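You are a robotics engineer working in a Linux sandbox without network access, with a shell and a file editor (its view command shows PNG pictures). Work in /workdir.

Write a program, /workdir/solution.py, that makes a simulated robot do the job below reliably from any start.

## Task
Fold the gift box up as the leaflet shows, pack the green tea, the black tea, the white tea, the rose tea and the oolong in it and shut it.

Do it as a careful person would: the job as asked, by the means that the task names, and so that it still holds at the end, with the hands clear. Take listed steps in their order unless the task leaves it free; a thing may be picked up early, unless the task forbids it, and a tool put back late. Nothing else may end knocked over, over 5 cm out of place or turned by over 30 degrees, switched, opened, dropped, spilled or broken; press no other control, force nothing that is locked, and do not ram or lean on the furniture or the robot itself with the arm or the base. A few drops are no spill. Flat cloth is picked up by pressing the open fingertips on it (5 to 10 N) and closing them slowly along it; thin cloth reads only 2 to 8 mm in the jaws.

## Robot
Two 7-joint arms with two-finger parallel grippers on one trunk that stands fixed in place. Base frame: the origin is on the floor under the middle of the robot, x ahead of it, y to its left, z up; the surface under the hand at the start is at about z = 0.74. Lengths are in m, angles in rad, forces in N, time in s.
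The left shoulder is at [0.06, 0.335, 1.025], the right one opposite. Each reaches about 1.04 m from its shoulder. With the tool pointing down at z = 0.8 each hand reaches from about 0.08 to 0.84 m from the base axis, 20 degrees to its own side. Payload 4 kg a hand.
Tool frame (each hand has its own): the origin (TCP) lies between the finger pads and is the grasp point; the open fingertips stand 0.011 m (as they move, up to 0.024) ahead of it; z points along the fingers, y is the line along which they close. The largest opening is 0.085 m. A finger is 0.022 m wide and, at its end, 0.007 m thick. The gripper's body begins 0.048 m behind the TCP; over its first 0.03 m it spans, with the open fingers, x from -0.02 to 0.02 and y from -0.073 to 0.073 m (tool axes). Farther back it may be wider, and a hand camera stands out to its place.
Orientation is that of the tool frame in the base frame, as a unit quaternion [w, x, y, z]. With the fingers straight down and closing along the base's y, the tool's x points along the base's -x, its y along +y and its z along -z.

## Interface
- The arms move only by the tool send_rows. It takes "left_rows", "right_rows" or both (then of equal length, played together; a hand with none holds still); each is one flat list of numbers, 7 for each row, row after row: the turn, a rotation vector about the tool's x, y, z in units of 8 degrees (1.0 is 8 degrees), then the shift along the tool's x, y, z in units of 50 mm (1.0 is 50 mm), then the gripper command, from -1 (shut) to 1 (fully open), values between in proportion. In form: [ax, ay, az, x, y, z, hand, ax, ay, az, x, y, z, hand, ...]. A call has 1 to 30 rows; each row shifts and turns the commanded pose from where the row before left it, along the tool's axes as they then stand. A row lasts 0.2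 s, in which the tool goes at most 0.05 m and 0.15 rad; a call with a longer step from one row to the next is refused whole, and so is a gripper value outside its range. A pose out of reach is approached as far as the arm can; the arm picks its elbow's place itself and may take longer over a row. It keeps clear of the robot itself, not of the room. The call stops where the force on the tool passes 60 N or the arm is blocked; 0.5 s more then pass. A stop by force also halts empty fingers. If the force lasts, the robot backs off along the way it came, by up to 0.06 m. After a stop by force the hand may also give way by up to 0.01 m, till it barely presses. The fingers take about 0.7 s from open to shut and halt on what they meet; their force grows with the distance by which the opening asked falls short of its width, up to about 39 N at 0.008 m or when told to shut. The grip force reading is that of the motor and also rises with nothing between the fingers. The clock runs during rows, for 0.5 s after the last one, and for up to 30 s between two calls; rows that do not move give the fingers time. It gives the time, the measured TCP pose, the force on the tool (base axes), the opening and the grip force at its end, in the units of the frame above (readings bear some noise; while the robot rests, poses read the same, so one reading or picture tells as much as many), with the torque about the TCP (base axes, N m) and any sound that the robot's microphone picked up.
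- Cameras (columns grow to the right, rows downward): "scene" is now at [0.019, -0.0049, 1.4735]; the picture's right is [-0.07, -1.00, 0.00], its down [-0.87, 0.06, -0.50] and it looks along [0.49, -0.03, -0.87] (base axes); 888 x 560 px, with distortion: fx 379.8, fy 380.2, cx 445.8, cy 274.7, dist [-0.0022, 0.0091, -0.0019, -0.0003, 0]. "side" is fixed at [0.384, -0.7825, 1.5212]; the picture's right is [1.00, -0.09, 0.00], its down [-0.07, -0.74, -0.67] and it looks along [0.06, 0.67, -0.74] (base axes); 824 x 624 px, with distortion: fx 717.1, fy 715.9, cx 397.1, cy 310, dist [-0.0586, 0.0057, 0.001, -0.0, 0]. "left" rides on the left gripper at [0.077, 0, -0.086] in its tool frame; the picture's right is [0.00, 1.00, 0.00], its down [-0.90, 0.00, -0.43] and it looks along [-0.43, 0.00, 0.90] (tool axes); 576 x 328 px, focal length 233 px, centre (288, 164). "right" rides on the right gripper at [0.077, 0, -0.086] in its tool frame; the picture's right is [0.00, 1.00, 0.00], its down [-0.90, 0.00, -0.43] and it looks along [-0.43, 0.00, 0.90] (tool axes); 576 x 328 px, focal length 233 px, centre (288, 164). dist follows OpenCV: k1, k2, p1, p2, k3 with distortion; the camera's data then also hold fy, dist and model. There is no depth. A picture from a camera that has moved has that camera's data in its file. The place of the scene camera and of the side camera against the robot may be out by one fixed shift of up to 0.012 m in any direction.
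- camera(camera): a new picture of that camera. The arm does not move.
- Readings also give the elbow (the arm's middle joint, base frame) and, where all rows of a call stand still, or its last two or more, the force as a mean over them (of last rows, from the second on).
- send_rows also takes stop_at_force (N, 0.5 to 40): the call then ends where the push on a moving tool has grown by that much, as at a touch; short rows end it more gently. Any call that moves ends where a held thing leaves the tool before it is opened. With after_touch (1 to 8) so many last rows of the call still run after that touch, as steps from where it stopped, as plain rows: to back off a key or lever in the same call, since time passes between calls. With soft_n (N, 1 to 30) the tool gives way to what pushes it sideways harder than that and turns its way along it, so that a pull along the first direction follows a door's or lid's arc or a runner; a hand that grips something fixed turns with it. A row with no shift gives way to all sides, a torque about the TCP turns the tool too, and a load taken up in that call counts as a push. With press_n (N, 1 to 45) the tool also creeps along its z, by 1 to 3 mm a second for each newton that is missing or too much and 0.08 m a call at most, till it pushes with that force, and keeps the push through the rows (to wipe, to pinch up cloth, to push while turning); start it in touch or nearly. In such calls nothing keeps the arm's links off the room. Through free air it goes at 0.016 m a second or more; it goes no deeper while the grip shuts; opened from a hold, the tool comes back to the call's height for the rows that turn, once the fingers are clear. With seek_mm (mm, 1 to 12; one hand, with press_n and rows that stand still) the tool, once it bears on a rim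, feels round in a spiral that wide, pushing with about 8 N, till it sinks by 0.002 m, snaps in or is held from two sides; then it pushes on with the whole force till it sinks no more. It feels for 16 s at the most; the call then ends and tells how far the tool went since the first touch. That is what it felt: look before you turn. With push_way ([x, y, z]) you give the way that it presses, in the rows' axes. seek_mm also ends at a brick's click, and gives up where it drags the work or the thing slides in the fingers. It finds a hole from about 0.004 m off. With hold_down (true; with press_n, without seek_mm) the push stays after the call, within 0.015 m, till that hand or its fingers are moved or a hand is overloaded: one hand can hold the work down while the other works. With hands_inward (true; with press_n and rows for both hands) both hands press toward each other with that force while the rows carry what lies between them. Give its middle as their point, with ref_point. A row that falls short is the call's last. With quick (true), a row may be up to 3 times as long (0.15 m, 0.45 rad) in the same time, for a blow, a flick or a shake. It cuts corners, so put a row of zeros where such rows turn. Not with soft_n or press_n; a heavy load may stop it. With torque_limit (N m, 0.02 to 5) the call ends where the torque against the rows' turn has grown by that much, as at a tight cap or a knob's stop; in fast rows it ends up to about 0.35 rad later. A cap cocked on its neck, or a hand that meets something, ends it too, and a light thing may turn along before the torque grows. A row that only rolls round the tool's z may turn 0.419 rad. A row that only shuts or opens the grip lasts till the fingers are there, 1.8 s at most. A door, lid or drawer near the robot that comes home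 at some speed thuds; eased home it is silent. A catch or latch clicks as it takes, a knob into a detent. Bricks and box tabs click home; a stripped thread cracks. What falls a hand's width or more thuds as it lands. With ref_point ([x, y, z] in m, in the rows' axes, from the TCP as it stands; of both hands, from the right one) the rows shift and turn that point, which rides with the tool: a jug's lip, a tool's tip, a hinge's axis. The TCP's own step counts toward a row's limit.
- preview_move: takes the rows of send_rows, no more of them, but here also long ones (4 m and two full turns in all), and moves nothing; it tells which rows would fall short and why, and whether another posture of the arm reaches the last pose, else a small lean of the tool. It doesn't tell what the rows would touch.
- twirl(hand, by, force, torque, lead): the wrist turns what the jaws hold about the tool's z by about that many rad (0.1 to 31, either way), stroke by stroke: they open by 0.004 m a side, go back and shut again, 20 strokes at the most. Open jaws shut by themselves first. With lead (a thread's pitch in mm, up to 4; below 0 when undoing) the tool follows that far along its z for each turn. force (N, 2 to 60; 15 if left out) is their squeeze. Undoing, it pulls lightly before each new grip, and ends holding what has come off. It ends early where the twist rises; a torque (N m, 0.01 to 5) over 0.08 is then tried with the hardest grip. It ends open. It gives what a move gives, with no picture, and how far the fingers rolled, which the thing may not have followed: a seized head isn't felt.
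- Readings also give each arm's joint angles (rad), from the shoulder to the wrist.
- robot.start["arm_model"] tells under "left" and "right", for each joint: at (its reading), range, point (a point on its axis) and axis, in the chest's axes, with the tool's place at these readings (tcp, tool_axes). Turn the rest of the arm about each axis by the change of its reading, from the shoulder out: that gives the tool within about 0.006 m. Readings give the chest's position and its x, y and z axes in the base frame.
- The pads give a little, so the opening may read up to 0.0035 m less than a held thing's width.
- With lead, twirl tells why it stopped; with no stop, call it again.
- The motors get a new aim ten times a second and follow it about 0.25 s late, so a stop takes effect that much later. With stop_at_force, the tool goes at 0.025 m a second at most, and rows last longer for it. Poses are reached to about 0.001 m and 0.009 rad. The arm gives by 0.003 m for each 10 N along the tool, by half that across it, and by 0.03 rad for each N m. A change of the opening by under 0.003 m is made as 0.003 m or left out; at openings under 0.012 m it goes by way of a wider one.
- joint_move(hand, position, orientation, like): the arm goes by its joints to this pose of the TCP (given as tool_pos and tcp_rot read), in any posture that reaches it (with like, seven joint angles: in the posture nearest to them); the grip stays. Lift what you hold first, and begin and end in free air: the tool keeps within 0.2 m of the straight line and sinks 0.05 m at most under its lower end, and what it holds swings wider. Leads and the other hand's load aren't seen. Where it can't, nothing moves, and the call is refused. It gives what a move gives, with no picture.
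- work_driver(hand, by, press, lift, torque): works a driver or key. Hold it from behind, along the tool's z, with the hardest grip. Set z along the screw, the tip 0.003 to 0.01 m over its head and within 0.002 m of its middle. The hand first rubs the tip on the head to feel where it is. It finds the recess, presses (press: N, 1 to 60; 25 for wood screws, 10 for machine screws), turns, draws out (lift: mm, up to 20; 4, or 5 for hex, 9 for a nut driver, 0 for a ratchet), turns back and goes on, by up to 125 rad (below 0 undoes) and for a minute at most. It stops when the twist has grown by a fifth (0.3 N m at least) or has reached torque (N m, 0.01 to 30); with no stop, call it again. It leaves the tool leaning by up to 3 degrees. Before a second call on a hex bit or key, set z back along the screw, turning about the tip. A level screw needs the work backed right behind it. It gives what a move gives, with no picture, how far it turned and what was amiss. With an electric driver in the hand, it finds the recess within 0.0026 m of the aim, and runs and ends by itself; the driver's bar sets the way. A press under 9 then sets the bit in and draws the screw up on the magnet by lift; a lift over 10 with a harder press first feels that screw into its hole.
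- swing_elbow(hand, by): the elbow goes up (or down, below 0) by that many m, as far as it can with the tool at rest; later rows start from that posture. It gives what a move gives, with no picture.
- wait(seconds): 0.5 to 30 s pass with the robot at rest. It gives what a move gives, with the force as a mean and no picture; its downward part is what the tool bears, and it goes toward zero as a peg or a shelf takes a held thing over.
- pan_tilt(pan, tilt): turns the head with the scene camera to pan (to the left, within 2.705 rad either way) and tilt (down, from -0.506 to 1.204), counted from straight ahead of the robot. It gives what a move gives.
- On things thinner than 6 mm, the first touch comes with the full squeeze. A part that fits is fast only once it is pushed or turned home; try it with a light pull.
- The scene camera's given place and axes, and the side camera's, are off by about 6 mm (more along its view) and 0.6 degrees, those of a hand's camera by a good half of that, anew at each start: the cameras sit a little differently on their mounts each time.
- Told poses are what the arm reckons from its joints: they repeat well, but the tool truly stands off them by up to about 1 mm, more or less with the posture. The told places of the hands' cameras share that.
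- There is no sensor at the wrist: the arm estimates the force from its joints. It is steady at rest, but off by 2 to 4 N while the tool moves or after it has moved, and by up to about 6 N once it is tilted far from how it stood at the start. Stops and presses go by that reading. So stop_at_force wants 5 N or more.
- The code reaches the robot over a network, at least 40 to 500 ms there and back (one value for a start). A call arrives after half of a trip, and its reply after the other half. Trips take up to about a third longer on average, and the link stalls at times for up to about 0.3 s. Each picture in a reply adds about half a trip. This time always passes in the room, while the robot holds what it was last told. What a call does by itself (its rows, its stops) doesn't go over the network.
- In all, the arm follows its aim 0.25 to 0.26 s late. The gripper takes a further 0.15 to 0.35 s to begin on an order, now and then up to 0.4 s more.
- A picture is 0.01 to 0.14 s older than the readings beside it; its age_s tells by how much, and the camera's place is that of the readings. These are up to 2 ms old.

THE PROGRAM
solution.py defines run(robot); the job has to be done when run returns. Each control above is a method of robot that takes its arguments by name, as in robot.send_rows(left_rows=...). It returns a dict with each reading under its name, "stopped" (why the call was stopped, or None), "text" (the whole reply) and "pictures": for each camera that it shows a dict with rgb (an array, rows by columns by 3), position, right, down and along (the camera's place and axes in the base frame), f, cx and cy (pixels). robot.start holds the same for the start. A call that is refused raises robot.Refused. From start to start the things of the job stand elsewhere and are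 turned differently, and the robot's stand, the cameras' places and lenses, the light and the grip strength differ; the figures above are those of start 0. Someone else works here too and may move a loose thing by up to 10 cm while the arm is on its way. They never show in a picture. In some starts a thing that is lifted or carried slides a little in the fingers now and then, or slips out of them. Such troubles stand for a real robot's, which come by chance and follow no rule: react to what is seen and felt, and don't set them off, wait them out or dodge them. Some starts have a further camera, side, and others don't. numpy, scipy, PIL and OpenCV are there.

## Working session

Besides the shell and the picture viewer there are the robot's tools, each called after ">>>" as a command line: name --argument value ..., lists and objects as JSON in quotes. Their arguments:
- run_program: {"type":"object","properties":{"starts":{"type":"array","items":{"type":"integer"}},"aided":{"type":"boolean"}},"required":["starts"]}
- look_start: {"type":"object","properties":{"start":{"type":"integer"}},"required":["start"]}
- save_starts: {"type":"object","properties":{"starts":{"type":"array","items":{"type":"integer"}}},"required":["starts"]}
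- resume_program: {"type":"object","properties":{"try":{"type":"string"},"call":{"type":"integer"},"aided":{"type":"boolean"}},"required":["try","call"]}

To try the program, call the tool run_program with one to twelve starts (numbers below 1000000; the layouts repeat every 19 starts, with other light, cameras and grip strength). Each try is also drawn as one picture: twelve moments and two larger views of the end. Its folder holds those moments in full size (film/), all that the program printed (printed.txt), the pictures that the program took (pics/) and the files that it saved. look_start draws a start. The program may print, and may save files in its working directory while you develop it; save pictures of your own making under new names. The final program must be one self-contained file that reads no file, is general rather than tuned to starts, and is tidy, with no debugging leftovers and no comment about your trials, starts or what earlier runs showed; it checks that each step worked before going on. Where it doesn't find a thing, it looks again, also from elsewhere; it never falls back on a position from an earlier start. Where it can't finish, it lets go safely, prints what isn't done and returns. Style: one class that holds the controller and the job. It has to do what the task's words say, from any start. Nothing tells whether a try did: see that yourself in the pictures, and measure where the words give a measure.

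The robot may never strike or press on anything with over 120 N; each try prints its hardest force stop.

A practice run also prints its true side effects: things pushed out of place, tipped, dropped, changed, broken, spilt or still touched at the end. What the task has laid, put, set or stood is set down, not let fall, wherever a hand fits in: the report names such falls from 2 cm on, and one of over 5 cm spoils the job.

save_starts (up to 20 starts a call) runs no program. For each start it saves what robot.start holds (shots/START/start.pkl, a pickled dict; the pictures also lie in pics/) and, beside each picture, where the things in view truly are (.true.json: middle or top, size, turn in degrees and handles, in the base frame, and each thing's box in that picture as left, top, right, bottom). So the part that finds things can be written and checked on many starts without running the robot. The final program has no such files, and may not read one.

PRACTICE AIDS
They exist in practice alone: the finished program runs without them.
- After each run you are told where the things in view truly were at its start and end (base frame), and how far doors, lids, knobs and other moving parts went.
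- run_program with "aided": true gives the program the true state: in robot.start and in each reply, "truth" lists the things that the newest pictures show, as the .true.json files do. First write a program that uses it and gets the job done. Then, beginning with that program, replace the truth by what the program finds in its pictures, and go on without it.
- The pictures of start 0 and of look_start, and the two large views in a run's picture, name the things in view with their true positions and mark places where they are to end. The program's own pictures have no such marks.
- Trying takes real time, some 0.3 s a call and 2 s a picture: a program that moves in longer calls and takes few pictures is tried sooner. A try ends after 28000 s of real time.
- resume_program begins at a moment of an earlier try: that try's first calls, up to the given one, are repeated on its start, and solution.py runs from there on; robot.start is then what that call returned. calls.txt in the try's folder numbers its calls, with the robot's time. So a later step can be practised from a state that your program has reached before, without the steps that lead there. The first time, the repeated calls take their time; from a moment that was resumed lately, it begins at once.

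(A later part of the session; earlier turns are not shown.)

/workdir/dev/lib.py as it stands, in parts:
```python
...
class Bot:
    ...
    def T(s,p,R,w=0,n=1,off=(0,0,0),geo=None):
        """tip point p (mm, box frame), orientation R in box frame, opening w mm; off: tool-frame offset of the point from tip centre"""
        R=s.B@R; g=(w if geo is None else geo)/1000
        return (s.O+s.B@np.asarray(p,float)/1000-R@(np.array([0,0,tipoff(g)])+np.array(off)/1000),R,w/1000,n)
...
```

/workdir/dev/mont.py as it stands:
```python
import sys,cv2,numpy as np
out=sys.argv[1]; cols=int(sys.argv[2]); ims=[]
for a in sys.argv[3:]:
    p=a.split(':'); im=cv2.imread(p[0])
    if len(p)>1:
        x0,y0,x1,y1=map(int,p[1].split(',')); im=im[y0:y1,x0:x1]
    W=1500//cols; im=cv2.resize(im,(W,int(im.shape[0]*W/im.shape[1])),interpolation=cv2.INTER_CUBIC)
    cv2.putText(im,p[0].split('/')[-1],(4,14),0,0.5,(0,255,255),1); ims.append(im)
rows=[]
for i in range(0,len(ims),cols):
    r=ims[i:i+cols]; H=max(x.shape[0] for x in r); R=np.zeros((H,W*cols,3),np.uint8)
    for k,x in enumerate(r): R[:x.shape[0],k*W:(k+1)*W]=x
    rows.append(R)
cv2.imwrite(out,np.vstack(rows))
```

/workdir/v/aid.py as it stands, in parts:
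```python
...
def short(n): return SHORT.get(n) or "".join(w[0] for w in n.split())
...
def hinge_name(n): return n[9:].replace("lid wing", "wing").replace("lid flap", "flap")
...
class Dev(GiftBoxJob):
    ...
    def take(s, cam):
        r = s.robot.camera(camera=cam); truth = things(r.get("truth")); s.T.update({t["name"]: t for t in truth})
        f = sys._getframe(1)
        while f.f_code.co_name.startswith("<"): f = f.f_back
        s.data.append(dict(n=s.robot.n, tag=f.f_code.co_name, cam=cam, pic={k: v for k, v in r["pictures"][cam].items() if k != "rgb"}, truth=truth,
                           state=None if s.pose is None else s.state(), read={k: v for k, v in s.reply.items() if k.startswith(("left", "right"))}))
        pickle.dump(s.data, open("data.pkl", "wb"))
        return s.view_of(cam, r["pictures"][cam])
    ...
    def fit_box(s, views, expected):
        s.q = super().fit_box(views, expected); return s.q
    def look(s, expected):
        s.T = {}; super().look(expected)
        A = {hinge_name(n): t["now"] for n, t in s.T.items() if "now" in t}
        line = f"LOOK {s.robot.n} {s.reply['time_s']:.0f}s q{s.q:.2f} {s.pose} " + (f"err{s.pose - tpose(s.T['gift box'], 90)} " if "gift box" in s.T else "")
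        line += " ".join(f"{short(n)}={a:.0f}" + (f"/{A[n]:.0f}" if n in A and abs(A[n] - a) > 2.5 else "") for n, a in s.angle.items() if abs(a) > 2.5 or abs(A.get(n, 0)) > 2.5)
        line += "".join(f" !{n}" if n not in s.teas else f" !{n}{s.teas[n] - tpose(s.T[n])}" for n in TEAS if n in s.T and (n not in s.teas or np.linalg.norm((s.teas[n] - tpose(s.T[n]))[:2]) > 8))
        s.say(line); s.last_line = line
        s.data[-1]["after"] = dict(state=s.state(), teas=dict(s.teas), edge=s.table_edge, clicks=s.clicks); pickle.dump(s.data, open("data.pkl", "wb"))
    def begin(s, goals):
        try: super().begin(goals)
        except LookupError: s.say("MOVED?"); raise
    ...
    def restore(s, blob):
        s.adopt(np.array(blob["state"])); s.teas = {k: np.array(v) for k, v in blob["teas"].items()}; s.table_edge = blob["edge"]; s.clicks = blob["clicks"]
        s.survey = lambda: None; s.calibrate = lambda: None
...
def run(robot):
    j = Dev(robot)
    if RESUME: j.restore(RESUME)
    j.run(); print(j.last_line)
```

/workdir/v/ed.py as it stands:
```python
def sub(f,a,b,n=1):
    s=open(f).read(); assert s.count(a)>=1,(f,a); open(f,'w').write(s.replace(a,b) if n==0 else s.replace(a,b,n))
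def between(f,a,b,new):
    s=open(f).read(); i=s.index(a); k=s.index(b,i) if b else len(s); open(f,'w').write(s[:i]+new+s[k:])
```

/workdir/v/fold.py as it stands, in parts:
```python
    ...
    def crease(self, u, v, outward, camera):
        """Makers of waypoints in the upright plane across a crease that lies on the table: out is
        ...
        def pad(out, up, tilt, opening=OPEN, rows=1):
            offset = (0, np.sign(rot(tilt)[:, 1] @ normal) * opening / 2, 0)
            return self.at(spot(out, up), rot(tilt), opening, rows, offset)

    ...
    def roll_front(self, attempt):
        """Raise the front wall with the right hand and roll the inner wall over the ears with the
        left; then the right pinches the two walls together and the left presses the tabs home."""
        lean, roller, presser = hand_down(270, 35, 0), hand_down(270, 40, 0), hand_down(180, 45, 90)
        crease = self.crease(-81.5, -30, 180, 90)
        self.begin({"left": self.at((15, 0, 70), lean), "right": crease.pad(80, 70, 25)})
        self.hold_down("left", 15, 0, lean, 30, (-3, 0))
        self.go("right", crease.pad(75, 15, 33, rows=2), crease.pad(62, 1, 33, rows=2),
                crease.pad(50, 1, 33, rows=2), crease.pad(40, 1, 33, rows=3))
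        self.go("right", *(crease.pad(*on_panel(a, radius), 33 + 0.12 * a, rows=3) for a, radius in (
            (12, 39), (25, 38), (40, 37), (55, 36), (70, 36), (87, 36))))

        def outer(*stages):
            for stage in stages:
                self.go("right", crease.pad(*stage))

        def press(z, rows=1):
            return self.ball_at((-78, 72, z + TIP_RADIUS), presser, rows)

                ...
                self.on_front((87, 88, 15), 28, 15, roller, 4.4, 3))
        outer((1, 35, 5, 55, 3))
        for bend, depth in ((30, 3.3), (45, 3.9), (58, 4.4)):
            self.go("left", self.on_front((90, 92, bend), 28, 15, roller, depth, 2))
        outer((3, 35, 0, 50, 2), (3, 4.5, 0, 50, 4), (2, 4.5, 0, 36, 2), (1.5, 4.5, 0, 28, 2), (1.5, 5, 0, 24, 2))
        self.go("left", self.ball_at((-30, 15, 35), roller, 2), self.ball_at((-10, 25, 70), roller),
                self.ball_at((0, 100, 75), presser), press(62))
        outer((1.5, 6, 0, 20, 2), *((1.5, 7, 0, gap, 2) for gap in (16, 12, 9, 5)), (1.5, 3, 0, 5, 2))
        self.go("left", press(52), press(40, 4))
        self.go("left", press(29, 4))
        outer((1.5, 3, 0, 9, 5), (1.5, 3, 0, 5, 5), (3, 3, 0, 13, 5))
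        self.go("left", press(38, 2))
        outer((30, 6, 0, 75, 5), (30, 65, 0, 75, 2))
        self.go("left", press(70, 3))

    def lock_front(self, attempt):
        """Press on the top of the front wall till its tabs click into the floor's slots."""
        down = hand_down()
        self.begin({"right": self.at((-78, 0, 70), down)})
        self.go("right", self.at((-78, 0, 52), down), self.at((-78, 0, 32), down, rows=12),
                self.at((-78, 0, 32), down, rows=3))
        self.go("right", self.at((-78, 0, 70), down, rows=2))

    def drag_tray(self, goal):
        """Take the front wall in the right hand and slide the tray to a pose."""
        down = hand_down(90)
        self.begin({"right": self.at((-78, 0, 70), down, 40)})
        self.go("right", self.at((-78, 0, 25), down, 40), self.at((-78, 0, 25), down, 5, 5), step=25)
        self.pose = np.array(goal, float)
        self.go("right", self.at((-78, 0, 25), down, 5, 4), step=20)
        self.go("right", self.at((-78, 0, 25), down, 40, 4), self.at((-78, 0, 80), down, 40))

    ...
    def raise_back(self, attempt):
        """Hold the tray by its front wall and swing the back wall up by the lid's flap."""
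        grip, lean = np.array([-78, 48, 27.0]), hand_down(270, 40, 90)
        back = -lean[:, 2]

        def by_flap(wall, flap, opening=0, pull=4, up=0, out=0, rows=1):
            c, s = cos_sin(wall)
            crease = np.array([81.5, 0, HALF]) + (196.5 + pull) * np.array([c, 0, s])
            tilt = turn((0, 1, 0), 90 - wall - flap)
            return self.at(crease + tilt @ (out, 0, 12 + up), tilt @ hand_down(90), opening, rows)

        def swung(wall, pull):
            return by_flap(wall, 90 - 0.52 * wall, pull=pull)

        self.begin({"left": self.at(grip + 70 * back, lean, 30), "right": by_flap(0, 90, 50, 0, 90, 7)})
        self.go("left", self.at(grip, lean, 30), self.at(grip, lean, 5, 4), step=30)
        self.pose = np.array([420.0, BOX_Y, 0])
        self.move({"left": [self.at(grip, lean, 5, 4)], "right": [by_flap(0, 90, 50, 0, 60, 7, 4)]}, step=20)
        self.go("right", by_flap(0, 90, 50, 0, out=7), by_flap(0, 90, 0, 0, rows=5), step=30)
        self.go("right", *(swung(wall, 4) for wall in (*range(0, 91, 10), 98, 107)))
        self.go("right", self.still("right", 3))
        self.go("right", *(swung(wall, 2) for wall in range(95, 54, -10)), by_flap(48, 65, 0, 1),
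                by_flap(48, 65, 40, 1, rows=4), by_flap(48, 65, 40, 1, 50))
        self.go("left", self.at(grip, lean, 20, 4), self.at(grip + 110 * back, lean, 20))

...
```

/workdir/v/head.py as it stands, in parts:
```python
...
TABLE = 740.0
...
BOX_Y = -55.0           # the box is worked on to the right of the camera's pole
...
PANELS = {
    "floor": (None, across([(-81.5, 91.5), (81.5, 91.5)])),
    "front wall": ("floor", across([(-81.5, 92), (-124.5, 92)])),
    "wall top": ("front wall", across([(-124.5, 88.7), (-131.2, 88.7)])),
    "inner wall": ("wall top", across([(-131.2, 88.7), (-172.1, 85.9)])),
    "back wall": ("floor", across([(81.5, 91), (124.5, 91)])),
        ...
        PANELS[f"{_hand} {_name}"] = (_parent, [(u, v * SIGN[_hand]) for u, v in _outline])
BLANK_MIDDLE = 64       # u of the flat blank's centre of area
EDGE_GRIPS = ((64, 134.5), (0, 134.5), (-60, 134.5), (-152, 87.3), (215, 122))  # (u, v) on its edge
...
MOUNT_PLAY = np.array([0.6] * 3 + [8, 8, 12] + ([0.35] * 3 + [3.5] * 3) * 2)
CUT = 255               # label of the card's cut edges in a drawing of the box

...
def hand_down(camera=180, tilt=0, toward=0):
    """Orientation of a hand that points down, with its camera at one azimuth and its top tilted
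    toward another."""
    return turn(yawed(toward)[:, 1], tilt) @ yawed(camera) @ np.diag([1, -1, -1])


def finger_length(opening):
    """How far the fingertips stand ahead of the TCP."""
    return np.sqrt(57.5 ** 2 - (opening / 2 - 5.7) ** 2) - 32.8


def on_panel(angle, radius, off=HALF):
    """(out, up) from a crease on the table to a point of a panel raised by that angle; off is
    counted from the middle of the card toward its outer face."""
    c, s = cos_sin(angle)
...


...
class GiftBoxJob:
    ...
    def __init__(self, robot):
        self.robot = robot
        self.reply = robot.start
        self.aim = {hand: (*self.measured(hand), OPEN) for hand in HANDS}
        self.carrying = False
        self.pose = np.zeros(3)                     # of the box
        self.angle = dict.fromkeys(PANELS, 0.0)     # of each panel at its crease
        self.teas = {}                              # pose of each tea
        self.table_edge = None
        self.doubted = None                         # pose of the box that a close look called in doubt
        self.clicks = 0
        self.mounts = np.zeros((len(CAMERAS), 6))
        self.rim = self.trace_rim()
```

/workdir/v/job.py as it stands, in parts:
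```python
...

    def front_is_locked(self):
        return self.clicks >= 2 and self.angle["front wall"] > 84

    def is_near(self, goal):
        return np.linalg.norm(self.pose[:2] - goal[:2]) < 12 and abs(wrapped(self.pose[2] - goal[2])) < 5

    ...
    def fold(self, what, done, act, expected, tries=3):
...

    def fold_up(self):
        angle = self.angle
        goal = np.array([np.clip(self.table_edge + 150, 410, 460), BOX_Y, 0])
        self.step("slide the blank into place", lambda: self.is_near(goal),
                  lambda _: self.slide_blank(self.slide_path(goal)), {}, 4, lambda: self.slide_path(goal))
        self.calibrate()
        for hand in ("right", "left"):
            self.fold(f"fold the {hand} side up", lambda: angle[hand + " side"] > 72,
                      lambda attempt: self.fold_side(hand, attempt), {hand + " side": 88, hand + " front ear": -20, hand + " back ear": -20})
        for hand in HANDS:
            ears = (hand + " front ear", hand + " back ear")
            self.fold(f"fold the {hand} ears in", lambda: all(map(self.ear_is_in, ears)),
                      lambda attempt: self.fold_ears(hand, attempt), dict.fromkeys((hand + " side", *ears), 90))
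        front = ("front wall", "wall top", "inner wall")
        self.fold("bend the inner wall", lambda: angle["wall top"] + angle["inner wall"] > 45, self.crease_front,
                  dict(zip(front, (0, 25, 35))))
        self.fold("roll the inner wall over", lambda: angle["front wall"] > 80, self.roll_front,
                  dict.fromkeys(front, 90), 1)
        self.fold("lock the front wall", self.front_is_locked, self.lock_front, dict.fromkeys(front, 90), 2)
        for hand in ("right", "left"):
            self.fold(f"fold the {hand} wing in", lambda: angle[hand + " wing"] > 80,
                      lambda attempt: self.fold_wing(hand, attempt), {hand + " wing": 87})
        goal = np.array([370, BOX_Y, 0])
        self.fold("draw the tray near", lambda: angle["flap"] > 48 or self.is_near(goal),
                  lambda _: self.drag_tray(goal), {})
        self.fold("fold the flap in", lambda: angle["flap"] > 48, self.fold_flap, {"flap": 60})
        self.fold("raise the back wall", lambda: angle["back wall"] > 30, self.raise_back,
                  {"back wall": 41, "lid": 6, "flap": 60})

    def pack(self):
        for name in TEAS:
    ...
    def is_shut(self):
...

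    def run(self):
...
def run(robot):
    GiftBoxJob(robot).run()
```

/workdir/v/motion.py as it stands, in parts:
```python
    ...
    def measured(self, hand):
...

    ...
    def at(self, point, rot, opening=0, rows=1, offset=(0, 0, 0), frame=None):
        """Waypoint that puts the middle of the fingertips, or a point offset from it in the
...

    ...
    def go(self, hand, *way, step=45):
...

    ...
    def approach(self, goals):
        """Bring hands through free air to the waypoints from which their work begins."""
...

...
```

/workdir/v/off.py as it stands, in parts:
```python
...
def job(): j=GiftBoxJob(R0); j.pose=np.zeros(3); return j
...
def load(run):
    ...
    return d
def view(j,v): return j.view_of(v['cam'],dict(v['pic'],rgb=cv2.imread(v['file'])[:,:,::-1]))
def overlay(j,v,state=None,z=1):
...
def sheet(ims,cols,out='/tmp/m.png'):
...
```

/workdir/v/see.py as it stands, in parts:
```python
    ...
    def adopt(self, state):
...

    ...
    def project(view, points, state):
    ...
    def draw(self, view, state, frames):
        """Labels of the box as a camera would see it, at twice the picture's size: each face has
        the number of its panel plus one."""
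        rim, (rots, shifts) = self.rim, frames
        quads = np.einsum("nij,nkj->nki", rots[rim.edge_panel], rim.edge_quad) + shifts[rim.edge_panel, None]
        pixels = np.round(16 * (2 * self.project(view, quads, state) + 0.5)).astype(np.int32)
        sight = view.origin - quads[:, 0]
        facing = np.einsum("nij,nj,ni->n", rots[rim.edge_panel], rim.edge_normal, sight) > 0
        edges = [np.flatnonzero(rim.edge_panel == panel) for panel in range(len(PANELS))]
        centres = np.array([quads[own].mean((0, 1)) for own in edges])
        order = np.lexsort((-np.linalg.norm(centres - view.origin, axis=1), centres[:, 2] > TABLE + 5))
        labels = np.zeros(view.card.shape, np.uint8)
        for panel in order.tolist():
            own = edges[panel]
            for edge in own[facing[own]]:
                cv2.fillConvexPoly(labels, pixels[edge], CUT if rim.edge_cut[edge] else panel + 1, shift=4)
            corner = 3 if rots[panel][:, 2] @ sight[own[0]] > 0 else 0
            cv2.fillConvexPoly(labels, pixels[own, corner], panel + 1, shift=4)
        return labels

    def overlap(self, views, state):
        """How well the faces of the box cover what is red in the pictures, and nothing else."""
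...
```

```bash
cd /workdir; cat runs/071*/log.txt | grep -v "hold_down\|park\|view_from" | cut -c1-170
```

```text
1 271s roll_front |l [14,1,70] F[-1,0,-1] w0 g31 |r [-125,-31,89] F[-1,0,-1] w85 g0 C=54 rfe=94 B=7 lbe=92 rbe=94 ls=85 rs=87  
8 280s roll_front |r [-95,-31,25] F[-13,-1,2] w86 g1   
9 284s roll_front |r [-57,-30,67] F[-3,1,-1] w85 g0 box(3,-1,1,-0) A=76  
10 286s roll_front |r [-70,-31,52] F[-1,0,0] w40 g0 box(3,-1,1,-0) C=62 A=82  
11 288s roll_front |r [-69,-31,48] F[-2,0,0] w37 g0 box(3,-1,1,-0) B=11 C=73  
12 288s roll_front |r [-68,-31,45] F[0,-1,1] w37 g1 box(3,-1,1,-0) C=81 A=84  
13 290s roll_front |r [-67,-31,42] F[0,-1,2] w36 g0 box(3,-1,1,-0) B=14 C=90  
14 292s roll_front |l [-54,15,40] F[0,1,3] w0 g31 C=103 B=16 lfe=92  
15 293s roll_front |r [-57,-32,38] F[0,-1,-1] w56 g0   
16 294s roll_front |l [-53,16,30] F[0,1,3] w0 g34 C=115 A=88 rfe=91 lfe=89  
17 295s roll_front |l [-57,15,23] F[0,1,2] w0 g32 C=124 A=90  
18 296s roll_front |l [-60,16,20] F[3,0,5] w0 g31 C=127 B=19  
19 297s roll_front |r [-62,-31,36] F[-2,1,0] w50 g2 box(-4,0,1,1)  
20 299s roll_front |r [-63,-31,6] F[-3,1,3] w50 g1 box(-5,2,1,2)  
21 300s roll_front |r [-68,-31,5] F[-3,1,1] w36 g1 box(-5,3,1,4)  
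22 301s roll_front |r [-71,-31,5] F[-1,-1,1] w30 g5 box(-4,4,2,5)  
23 302s roll_front |r [-74,-31,6] F[-2,1,1] w27 g12 box(-4,0,3,1) B=22  
24 306s roll_front |l [-79,69,65] F[1,-2,-1] w0 g31 box(-3,-2,3,-0) ls=87  
25 308s roll_front |r [-75,-31,7] F[0,0,0] w23 g11 box(-2,-3,4,-1) B=30  
26 310s roll_front |r [-77,-31,8] F[1,0,-1] w20 g12 box(-2,-3,6,-1) B=38  
27 311s roll_front |r [-79,-31,8] F[2,0,0] w15 g11 box(-3,-3,7,-1) C=124 B=47  
28 313s roll_front |r [-81,-31,8] F[1,0,-1] w12 g12 box(-3,-3,6,-1) B=53  
29 314s roll_front |r [-83,-31,8] F[1,0,-1] w10 g16 box(-3,-3,6,-0) C=121 B=58  
30 315s roll_front |r [-83,-31,4] F[1,1,-1] w10 g16 box(-3,-2,3,-0)  
31 317s roll_front |l [-79,68,52] F[0,1,27] w0 g32 box(-3,-3,2,-0) C=120 B=60  
32 318s roll_front |l [-77,67,49] F[0,4,49] w0 g30 box(-3,-3,2,-0) C=97 B=84 ls=89 rs=89 click, click 
33 320s roll_front |r [-82,-31,5] F[-2,1,-2] w10 g2 box(-3,-3,2,-0) C=91 B=89  
34 322s roll_front |r [-82,-32,4] F[1,1,-1] w10 g24 box(-3,-3,2,-0)  
35 325s roll_front |r [-81,-31,5] F[1,1,-1] w13 g0 box(-3,-3,2,-0)  
36 326s roll_front |l [-77,67,49] F[2,0,23] w0 g31 box(-3,-3,2,-0)  
37 327s roll_front |r [-76,-31,7] F[1,0,-1] w75 g0 box(-3,-3,2,-0)  
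38 328s roll_front |r [-76,-31,67] F[-1,0,-1] w75 g0 box(-3,-3,2,-0)  
39 330s roll_front |l [-78,69,72] F[2,-2,0] w0 g31 box(-3,-3,2,-0) rfe=90  
LOOK 44 334s q0.96 [399.7 -47.3  -1.4] err[-1.3  0.7 -0.4] A=90 B=79/88 C=35 ls=86/89 lfe=92 lbe=96/92 rs=88 rfe=93/90 rbe=96
45 340s fold_over |l [211,24,70] F[1,-2,0] w0 g31 |r [210,-86,64] F[0,-1,-2] w85 g0   
53 348s catch_edge |r [211,-79,2] F[-5,-24,4] w86 g2   
54 350s fold_over |r [211,-60,48] F[0,-7,3] w86 g0 rw=69  
55 353s fold_over |r [211,-135,42] F[-1,2,-3] w0 g35 rw=32  
56 355s fold_over |r [210,-120,3] F[0,-2,-2] w0 g35 rw=36  
57 361s fold_over |r [211,-66,12] F[0,-5,1] w0 g35 rw=155  
58 363s fold_over |r [210,-118,65] F[0,1,-1] w0 g34 rw=89  
LOOK 63 369s q0.97 [396.9 -47.8  -1.2] err[-1.1  0.2 -0.2] A=90 B=79/88 C=35 ls=87 lfe=92 lbe=96/92 rs=88 rfe=93/90 rbe=96 rw=87
64 374s fold_over |r [211,-25,70] F[-1,2,-3] w0 g34 |l [213,86,65] F[1,-1,1] w85 g0   
72 382s catch_edge |l [212,78,2] F[-6,22,6] w86 g1   
73 384s fold_over |l [212,61,47] F[1,6,3] w85 g0 lw=66  
74 386s fold_over |l [211,135,42] F[0,-1,-1] w0 g35 lw=30  
75 387s fold_over |l [211,122,3] F[0,4,3] w0 g35 lw=32  
76 393s fold_over |l [212,66,12] F[0,3,2] w0 g34 lw=153  
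77 396s fold_over |l [212,116,65] F[0,-2,0] w0 g36 lw=88  
LOOK 82 401s q0.94 [394.1 -46.4  -1.6] err[-0.9  0.6 -0.6] A=90 B=79/88 C=35 ls=87 lfe=92 lbe=96/92 lw=87 rs=88 rfe=93/90 rbe=96 rw=87
83 406s drag_tray |r [-80,-1,71] F[1,0,0] w40 g0   
85 409s drag_tray |r [-80,-1,26] F[0,0,-2] w10 g20 B=88 C=93  
86 411s drag_tray |r [-80,-1,26] F[0,1,-1] w10 g21   
87 413s drag_tray |r [-80,-2,81] F[0,0,-1] w40 g0 B=86  
LOOK 92 417s q0.94 [368.2 -55.2  -0.1] err[-0.8  0.8 -0.1] A=90 B=79 C=35 ls=87 lfe=92 lbe=96/92 lw=86 rs=88 rfe=93/90 rbe=96 rw=87
93 423s fold_flap |l [160,1,71] F[1,-1,2] w0 g36 |r [274,1,73] F[0,0,0] w85 g0   
101 431s catch_edge |r [267,-3,9] F[28,3,2] w86 g2 F=12  
102 433s fold_flap |r [248,-3,34] F[9,-2,7] w86 g1 F=65  
103 437s fold_flap |r [223,0,31] F[3,-1,3] w85 g2 F=113  
104 439s fold_flap |r [265,0,74] F[0,0,0] w85 g0 F=62  
LOOK 109 446s q0.91 [366.6 -51.2  -0.9] err[-0.4  0.8  0.1] A=89 B=79 C=35 F=64 ls=87 lfe=92 lbe=96/92 lw=86 rs=88 rfe=93/90 rbe=96 rw=87
110 451s raise_back |l [-79,95,81] F[1,-3,-1] w30 g0 |r [283,1,103] F[-1,-1,0] w50 g0   
113 454s raise_back |l [-79,50,28] F[0,-2,-1] w10 g28 C=95  
114 456s raise_back |l [-79,49,28] F[0,-2,0] w10 g28 |r [283,0,74] F[0,-1,-2] w50 g0   
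115 458s raise_back |r [276,0,14] F[1,0,0] w3 g39 F=90  
116 462s raise_back |r [12,0,202] F[2,1,0] w3 g38 box(0,-1,6,0) F=30 E=19  
117 465s raise_back |r [12,0,202] F[2,1,0] w3 g39 box(0,-1,6,0)  
118 469s raise_back |r [188,0,206] F[1,2,-1] w40 g0 F=60 E=6  
119 472s raise_back |l [-79,120,112] F[1,-2,-1] w20 g0 B=82  
LOOK 123 474s q0.89 [419.4 -56.2  -0.5] err[ 0.4 -0.2 -0.5] A=89 B=79 C=35 D=42 E=6 F=62 ls=87 lfe=92 lbe=96/92 lw=86 rs=89 rfe=93/90 rbe=96 rw=88
124 479s move_tea |l [-68,444,132] F[0,-1,0] w64 g0 D=42  
125 481s move_tea |l [-68,445,77] F[-1,-1,1] w64 g0   
SIGHT green tea [ -2.    0.2 180. ]
127 485s move_tea |l [-71,443,8] F[0,-1,0] w44 g17   
128 489s move_tea |l [34,54,59] F[1,-1,-1] w44 g17 green[34,51,59]y89  
129 491s move_tea |l [34,54,11] F[-1,0,2] w44 g17 green[35,52,12]y89  
130 494s move_tea |l [34,53,79] F[0,0,0] w51 g0   
LOOK 135 498s q0.88 [419.5 -56.3  -0.4] err[ 0.5 -0.3 -0.4] A=89 B=79 C=35 D=42 E=6 F=62 ls=86/89 lfe=92 lbe=96/92 lw=87 rs=89 rfe=93/90 rbe=96 rw=88
136 502s move_tea |l [92,285,131] F[1,0,1] w64 g0   
137 503s move_tea |l [92,285,76] F[0,0,1] w64 g0   
SIGHT black tea [ -1.2   0.  271. ]
139 507s move_tea |l [93,285,7] F[0,-1,0] w44 g17   
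140 512s move_tea |l [-29,55,60] F[-1,-1,-1] w44 g16 black[-29,54,61]y-1  
141 513s move_tea |l [-30,55,11] F[0,0,0] w44 g17 black[-30,54,12]y-1  
142 517s move_tea |l [-29,54,79] F[-1,-1,-1] w51 g0   
LOOK 147 520s q0.89 [419.5 -56.3  -0.4] err[ 0.5 -0.3 -0.4] A=89 B=79 C=35 D=42 E=6 F=63 ls=86/89 lfe=92 lbe=96/92 lw=87 rs=89 rfe=93/90 rbe=96 rw=88
148 524s move_tea |l [-13,270,132] F[-1,0,1] w64 g0   
149 525s move_tea |l [-14,271,77] F[0,1,0] w64 g0   
SIGHT white tea [-1.   0.8 91. ]
151 529s move_tea |l [-15,270,9] F[0,0,0] w44 g17   
152 534s move_tea |l [2,1,59] F[0,0,0] w44 g17 white[3,0,59]y179  
153 535s move_tea |l [2,1,11] F[0,2,3] w44 g17 white[3,-1,12]y180  
154 538s move_tea |l [2,1,80] F[-1,0,0] w51 g0   
LOOK 159 542s q0.89 [419.5 -56.4  -0.4] err[ 0.5 -0.4 -0.4] A=89 B=79 C=35 D=42 E=6 F=63 ls=86/89 lfe=92 lbe=96/92 lw=87 rs=89 rfe=93/90 rbe=96 rw=88
160 546s move_tea |r [-131,-237,132] F[1,-1,-1] w64 g0   
161 547s move_tea |r [-131,-236,77] F[1,0,1] w64 g0   
SIGHT rose tea [-0.8  0.2 91. ]
163 551s move_tea |r [-132,-239,8] F[0,0,1] w44 g16   
164 556s move_tea |r [33,-54,58] F[0,-1,-2] w44 g16 rose[33,-51,59]y-1  
165 558s move_tea |r [33,-54,11] F[1,1,3] w44 g17 rose[33,-51,11]y-1  
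166 560s move_tea |r [33,-54,78] F[0,-1,-1] w51 g0   
LOOK 171 564s q0.88 [419.4 -56.4  -0.4] err[ 0.4 -0.4 -0.4] A=88 B=79 C=35 D=42 E=6 F=63 ls=86/89 lfe=92 lbe=96/92 lw=87 rs=89 rfe=93/90 rbe=96 rw=88
172 568s move_tea |r [-38,-211,132] F[0,0,0] w64 g0   
173 570s move_tea |r [-38,-211,77] F[0,0,0] w64 g0   
SIGHT oolong [0.  0.5 0. ]
175 574s move_tea |r [-36,-214,8] F[0,1,0] w44 g17   
176 577s move_tea |r [-31,-53,59] F[0,0,-1] w44 g17 oolon[-31,-55,60]y90  
177 579s move_tea |r [-31,-54,11] F[0,0,2] w44 g17 oolon[-31,-55,12]y90  
178 581s move_tea |r [-31,-54,80] F[0,0,-1] w51 g0   
LOOK 183 585s q0.89 [419.5 -56.4  -0.3] err[ 0.5 -0.4 -0.3] A=88 B=79 C=35 D=42 E=6 F=62 ls=86/89 lfe=92 lbe=96/92 lw=87 rs=89 rfe=93/90 rbe=96 rw=88
184 589s shut_lid |r [198,-205,196] F[0,-1,-2] w66 g0   
185 593s shut_lid |l [-104,9,80] F[1,-3,1] w0 g35 |r [196,-15,195] F[-1,0,0] w66 g0   
188 594s shut_lid |l [-94,9,19] F[0,-1,1] w0 g36 |r [196,-15,125] F[-1,0,-1] w66 g0   
189 596s shut_lid |r [61,-15,175] F[0,0,-1] w66 g0 E=11  
190 598s shut_lid |r [-28,-15,152] F[1,0,0] w66 g1 E=34  
191 599s shut_lid |r [-62,-15,112] F[0,0,-1] w58 g1 E=58  
192 602s shut_lid |l [-110,141,52] F[-1,-1,0] w0 g36   
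193 604s shut_lid |r [-70,-16,96] F[0,2,1] w58 g1 |l [105,152,72] F[0,0,-1] w0 g36 E=66  
194 606s shut_lid |l [94,-9,27] F[0,-1,-1] w0 g36 D=91  
195 608s shut_lid |r [-64,-16,83] F[0,1,0] w42 g0 E=72  
196 610s shut_lid |r [-54,-15,76] F[-5,0,0] w30 g2 |l [92,-7,27] F[5,-1,-2] w0 g34 box(-3,1,1,0) F=106 E=74  
197 612s shut_lid |r [-57,-15,58] F[-4,0,-1] w30 g2 box(-3,1,1,0) F=108 E=81  
198 613s shut_lid |r [-60,-16,56] F[-3,1,-1] w31 g3 |l [91,-8,27] F[3,0,-1] w0 g34 box(-3,0,1,0) green[32,53,11]y89 F=95  
199 614s shut_lid |r [-60,-16,55] F[-1,0,0] w30 g0 |l [92,-9,27] F[1,-1,-1] w0 g34 box(-4,0,1,0) white[-1,-1,11]y180 D=89 F=93 E=85  
200 615s shut_lid |r [-62,-16,51] F[-1,0,1] w30 g0 |l [93,-9,27] F[0,-1,-1] w0 g36 box(-4,0,1,0) black[-33,54,11]y-1 oolon[-34,-55,11]y90 D=87 F=89 E=89 rbe=91  
201 616s shut_lid |r [-62,-16,49] F[-2,-1,1] w30 g0 |l [93,-9,27] F[1,-2,-1] w0 g35 box(-4,0,1,0) F=88 lbe=89 E=92 rbe=89  
202 617s shut_lid |r [-63,-16,48] F[-2,0,0] w30 g1 |l [93,-9,27] F[1,-2,-1] w0 g36 box(-4,0,1,0)  
203 622s shut_lid |r [-62,-16,111] F[0,0,-1] w30 g0 box(-4,0,1,0)  
204 624s shut_lid |l [110,62,111] F[1,0,0] w0 g36 box(-4,0,1,0)  
LOOK 208 627s q0.84 [416.2 -56.2  -0.4] err[ 0.2 -0.2 -0.4] A=88 B=79 C=35 D=87 E=92 F=78 ls=86/89 lfe=92 lbe=96/89 lw=87 rs=89 rfe=93/90 rbe=96/89 rw=88 !white tea[-10. 
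```

```bash
cd /workdir
cd runs/071*/pics; python3 /workdir/dev/mont.py /tmp/m.png 3 $(ls *_scene.png | tail -1):380,200,600,400 $(ls *_left.png | tail -1):200,40,440,240 $(ls *_right.png | tail -1):140,40,380,240
```

```text
(no output)
```

View /tmp/m.png

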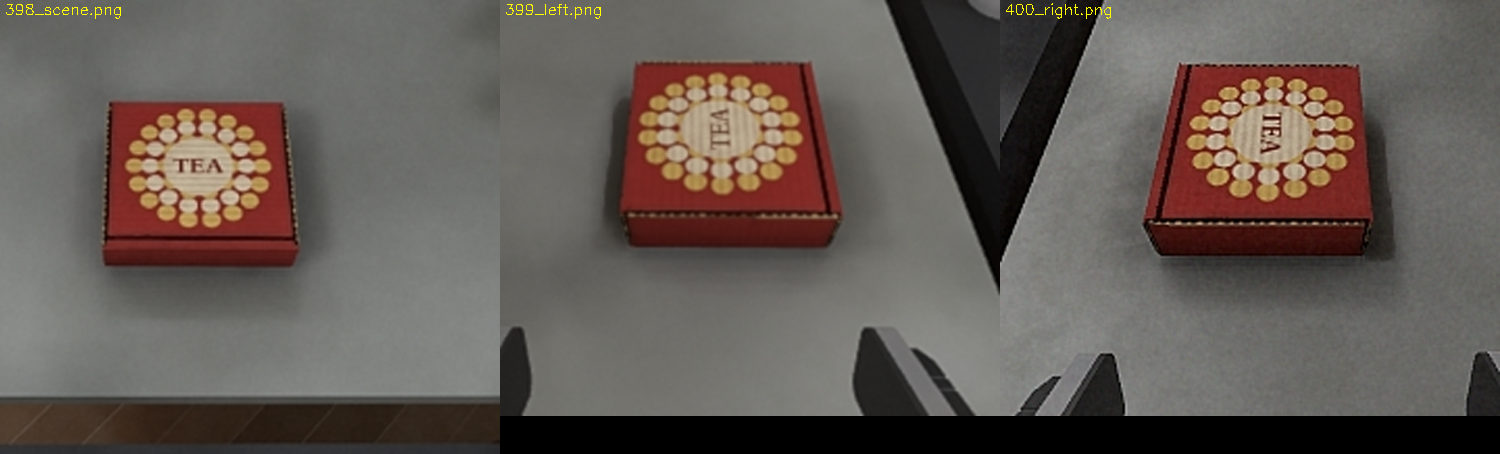

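```bash
cd /workdir/v; python3 - <<'E'
from ed import *
sub('fold.py','''        self.go("left", press(52), press(40, 4))
        self.go("left", press(29, 4))
        outer((1.5, 3, 0, 9, 5), (1.5, 3, 0, 5, 5), (3, 3, 0, 13, 5))
        self.go("left", press(38, 2))
        outer((30, 6, 0, 75, 5), (30, 65, 0, 75, 2))
''','''        self.go("left", press(54))
        self.clicks = 0
        for z in (39, 34, 30):
            self.go("left", press(z, 4))
            for gap in (10, 5):     # easing the pinch lets the inner wall slip down
                if self.clicks < 2:
                    outer((1.5, 3, 0, gap, 5))
            if self.clicks >= 2:
                break
        self.locked = self.clicks >= 2
        outer((3, 3, 0, 14, 4))
        self.go("left", press(40, 2))
        outer((30, 6, 0, 75, 5), (30, 65, 0, 75, 2))
''')
between('fold.py','''        self.go("right", crease.pad(75, 15, 33''','        def outer(','''        raised = self.angle["front wall"]
        if raised < 20:
            self.go("right", crease.pad(75, 15, 33, rows=2), crease.pad(62, 1, 33, rows=2),
                    crease.pad(50, 1, 33, rows=2), crease.pad(40, 1, 33, rows=3))
        else:
            out, up = on_panel(raised - 15, 39)
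            self.go("right", crease.pad(out + 40, up + 40, 36), crease.pad(out + 12, up, 36, rows=2))
        self.go("right", *(crease.pad(*on_panel(a, radius), 33 + 0.12 * a, rows=3) for a, radius in (
            (12, 39), (25, 38), (40, 37), (55, 36), (70, 36), (87, 36)) if a > raised - 15))

''')
between('fold.py','    def lock_front(','    def drag_tray','''    def lock_front(self, attempt):
        """Press on the top of the front wall, and feel that it has gone all the way down."""
        down = hand_down()
        self.begin({"right": self.at((-78, 0, 70), down)})
        self.go("right", self.at((-78, 0, 52), down), self.at((-78, 0, 32 - 4 * attempt), down, rows=8))
        self.locked = self.measured("right")[0][2] - finger_length(0) < TABLE + 47.5
        self.go("right", self.at((-78, 0, 70), down, rows=2))

''')
sub('fold.py','down, 5, 5), step=25)','down, 7, 5), step=25)')
sub('fold.py','down, 5, 4), step=20)','down, 7, 4), step=20)')
sub('fold.py','self.at(grip, lean, 5, 4)','self.at(grip, lean, 7, 4)',0)
sub('fold.py','''        self.pose = np.array([420.0, BOX_Y, 0])
''','''        self.pose, self.locked = np.array([420.0, BOX_Y, 0]), False
''')
sub('head.py','        self.clicks = 0\n','        self.clicks = 0\n        self.locked = False                         # whether the front wall is known to be pressed home\n')
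between('job.py','    def front_is_locked','    def is_near','')
between('job.py','        self.fold("roll the inner wall over"','        for hand in ("right", "left"):\n            self.fold(f"fold the {hand} wing','''        self.fold("roll the inner wall over", lambda: angle["front wall"] > 80, self.roll_front,
                  dict.fromkeys(front, 90))
        angle.update({"wall top": 90, "inner wall": 90})
        self.fold("lock the front wall", lambda: self.locked or angle["back wall"] > 30, self.lock_front, {})
''')
sub('job.py','''{"back wall": 41, "lid": 6, "flap": 60})
''','''{"back wall": 41, "lid": 6, "flap": 60})
        self.fold("press the front wall home", lambda: self.locked, self.lock_front, {})
''')
sub('job.py',' or angle["back wall"] > 30, self.lock_front',', self.lock_front')
sub('see.py','''            cv2.fillConvexPoly(labels, pixels[own, corner], panel + 1, shift=4)
''','''            cv2.fillConvexPoly(labels, pixels[own, corner], panel + 1, shift=4)
            if panel == LID and not corner:
                cv2.fillConvexPoly(labels, drawn(LID_PRINT @ rots[panel].T + shifts[panel]), CUT, shift=4)
''')
sub('see.py','''        rim, (rots, shifts) = self.rim, frames
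''','''        def drawn(points):
            return np.round(16 * (2 * self.project(view, points, state) + 0.5)).astype(np.int32)

        rim, (rots, shifts) = self.rim, frames
''')
sub('see.py','pixels = np.round(16 * (2 * self.project(view, quads, state) + 0.5)).astype(np.int32)','pixels = drawn(quads)')
sub('head.py',"BLANK_MIDDLE = 64 ",'''LID = list(PANELS).index("lid")
LID_PRINT = np.array([(201 + 70 * np.cos(a), 70 * np.sin(a), 0) for a in np.arange(16) * np.pi / 8])
BLANK_MIDDLE = 64 ''')
sub('head.py',"# label of the card's cut edges in a drawing of the box","# label of what is not red in a drawing of the box: cut edges and print")
sub('aid.py','clicks=s.clicks)','clicks=s.locked)')
sub('aid.py','s.clicks = blob["clicks"]','s.locked = bool(blob["clicks"])')
sub('aid.py','''    j.run(); print(j.last_line)''','''    j.run(); print(j.last_line)
    if j.is_shut() and j.T:
        j.approach({"right": j.at((-110, 0, 110), hand_down(180, 20, 180), 85)}); j.take("right")
        print({short(hinge_name(n)): round(t["now"]) for n, t in j.T.items() if "now" in t})''')
E
./mk.sh aid.py; cat > t11.py <<'E'
from off import *
d=load(sys.argv[1]); k=[i for i,v in enumerate(d) if v['n']==int(sys.argv[2])][0]; j=job(); j.adopt(d[k-2]['state']); V=[view(j,x) for x in d[k-2:k+1]]
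q=j.fit_box(V,eval(sys.argv[3])); print(q,j.pose,{short(n):round(a) for n,a in j.angle.items()}); sheet([i for w in V for i in overlay(j,w)],6)
E
python3 t11.py 071_start8 208 '{"back wall":88,"lid":92,"flap":90}'
```

```text
0.8074866310160428 [415.9 -56.1  -0.4] {'f': 0, 'A': 89, 'B': 79, 'C': 35, 'D': 87, 'E': 93, 'F': 66, 'ls': 86, 'lfe': 92, 'lbe': 96, 'lw': 87, 'rs': 89, 'rfe': 93, 'rbe': 96, 'rw': 88}
```

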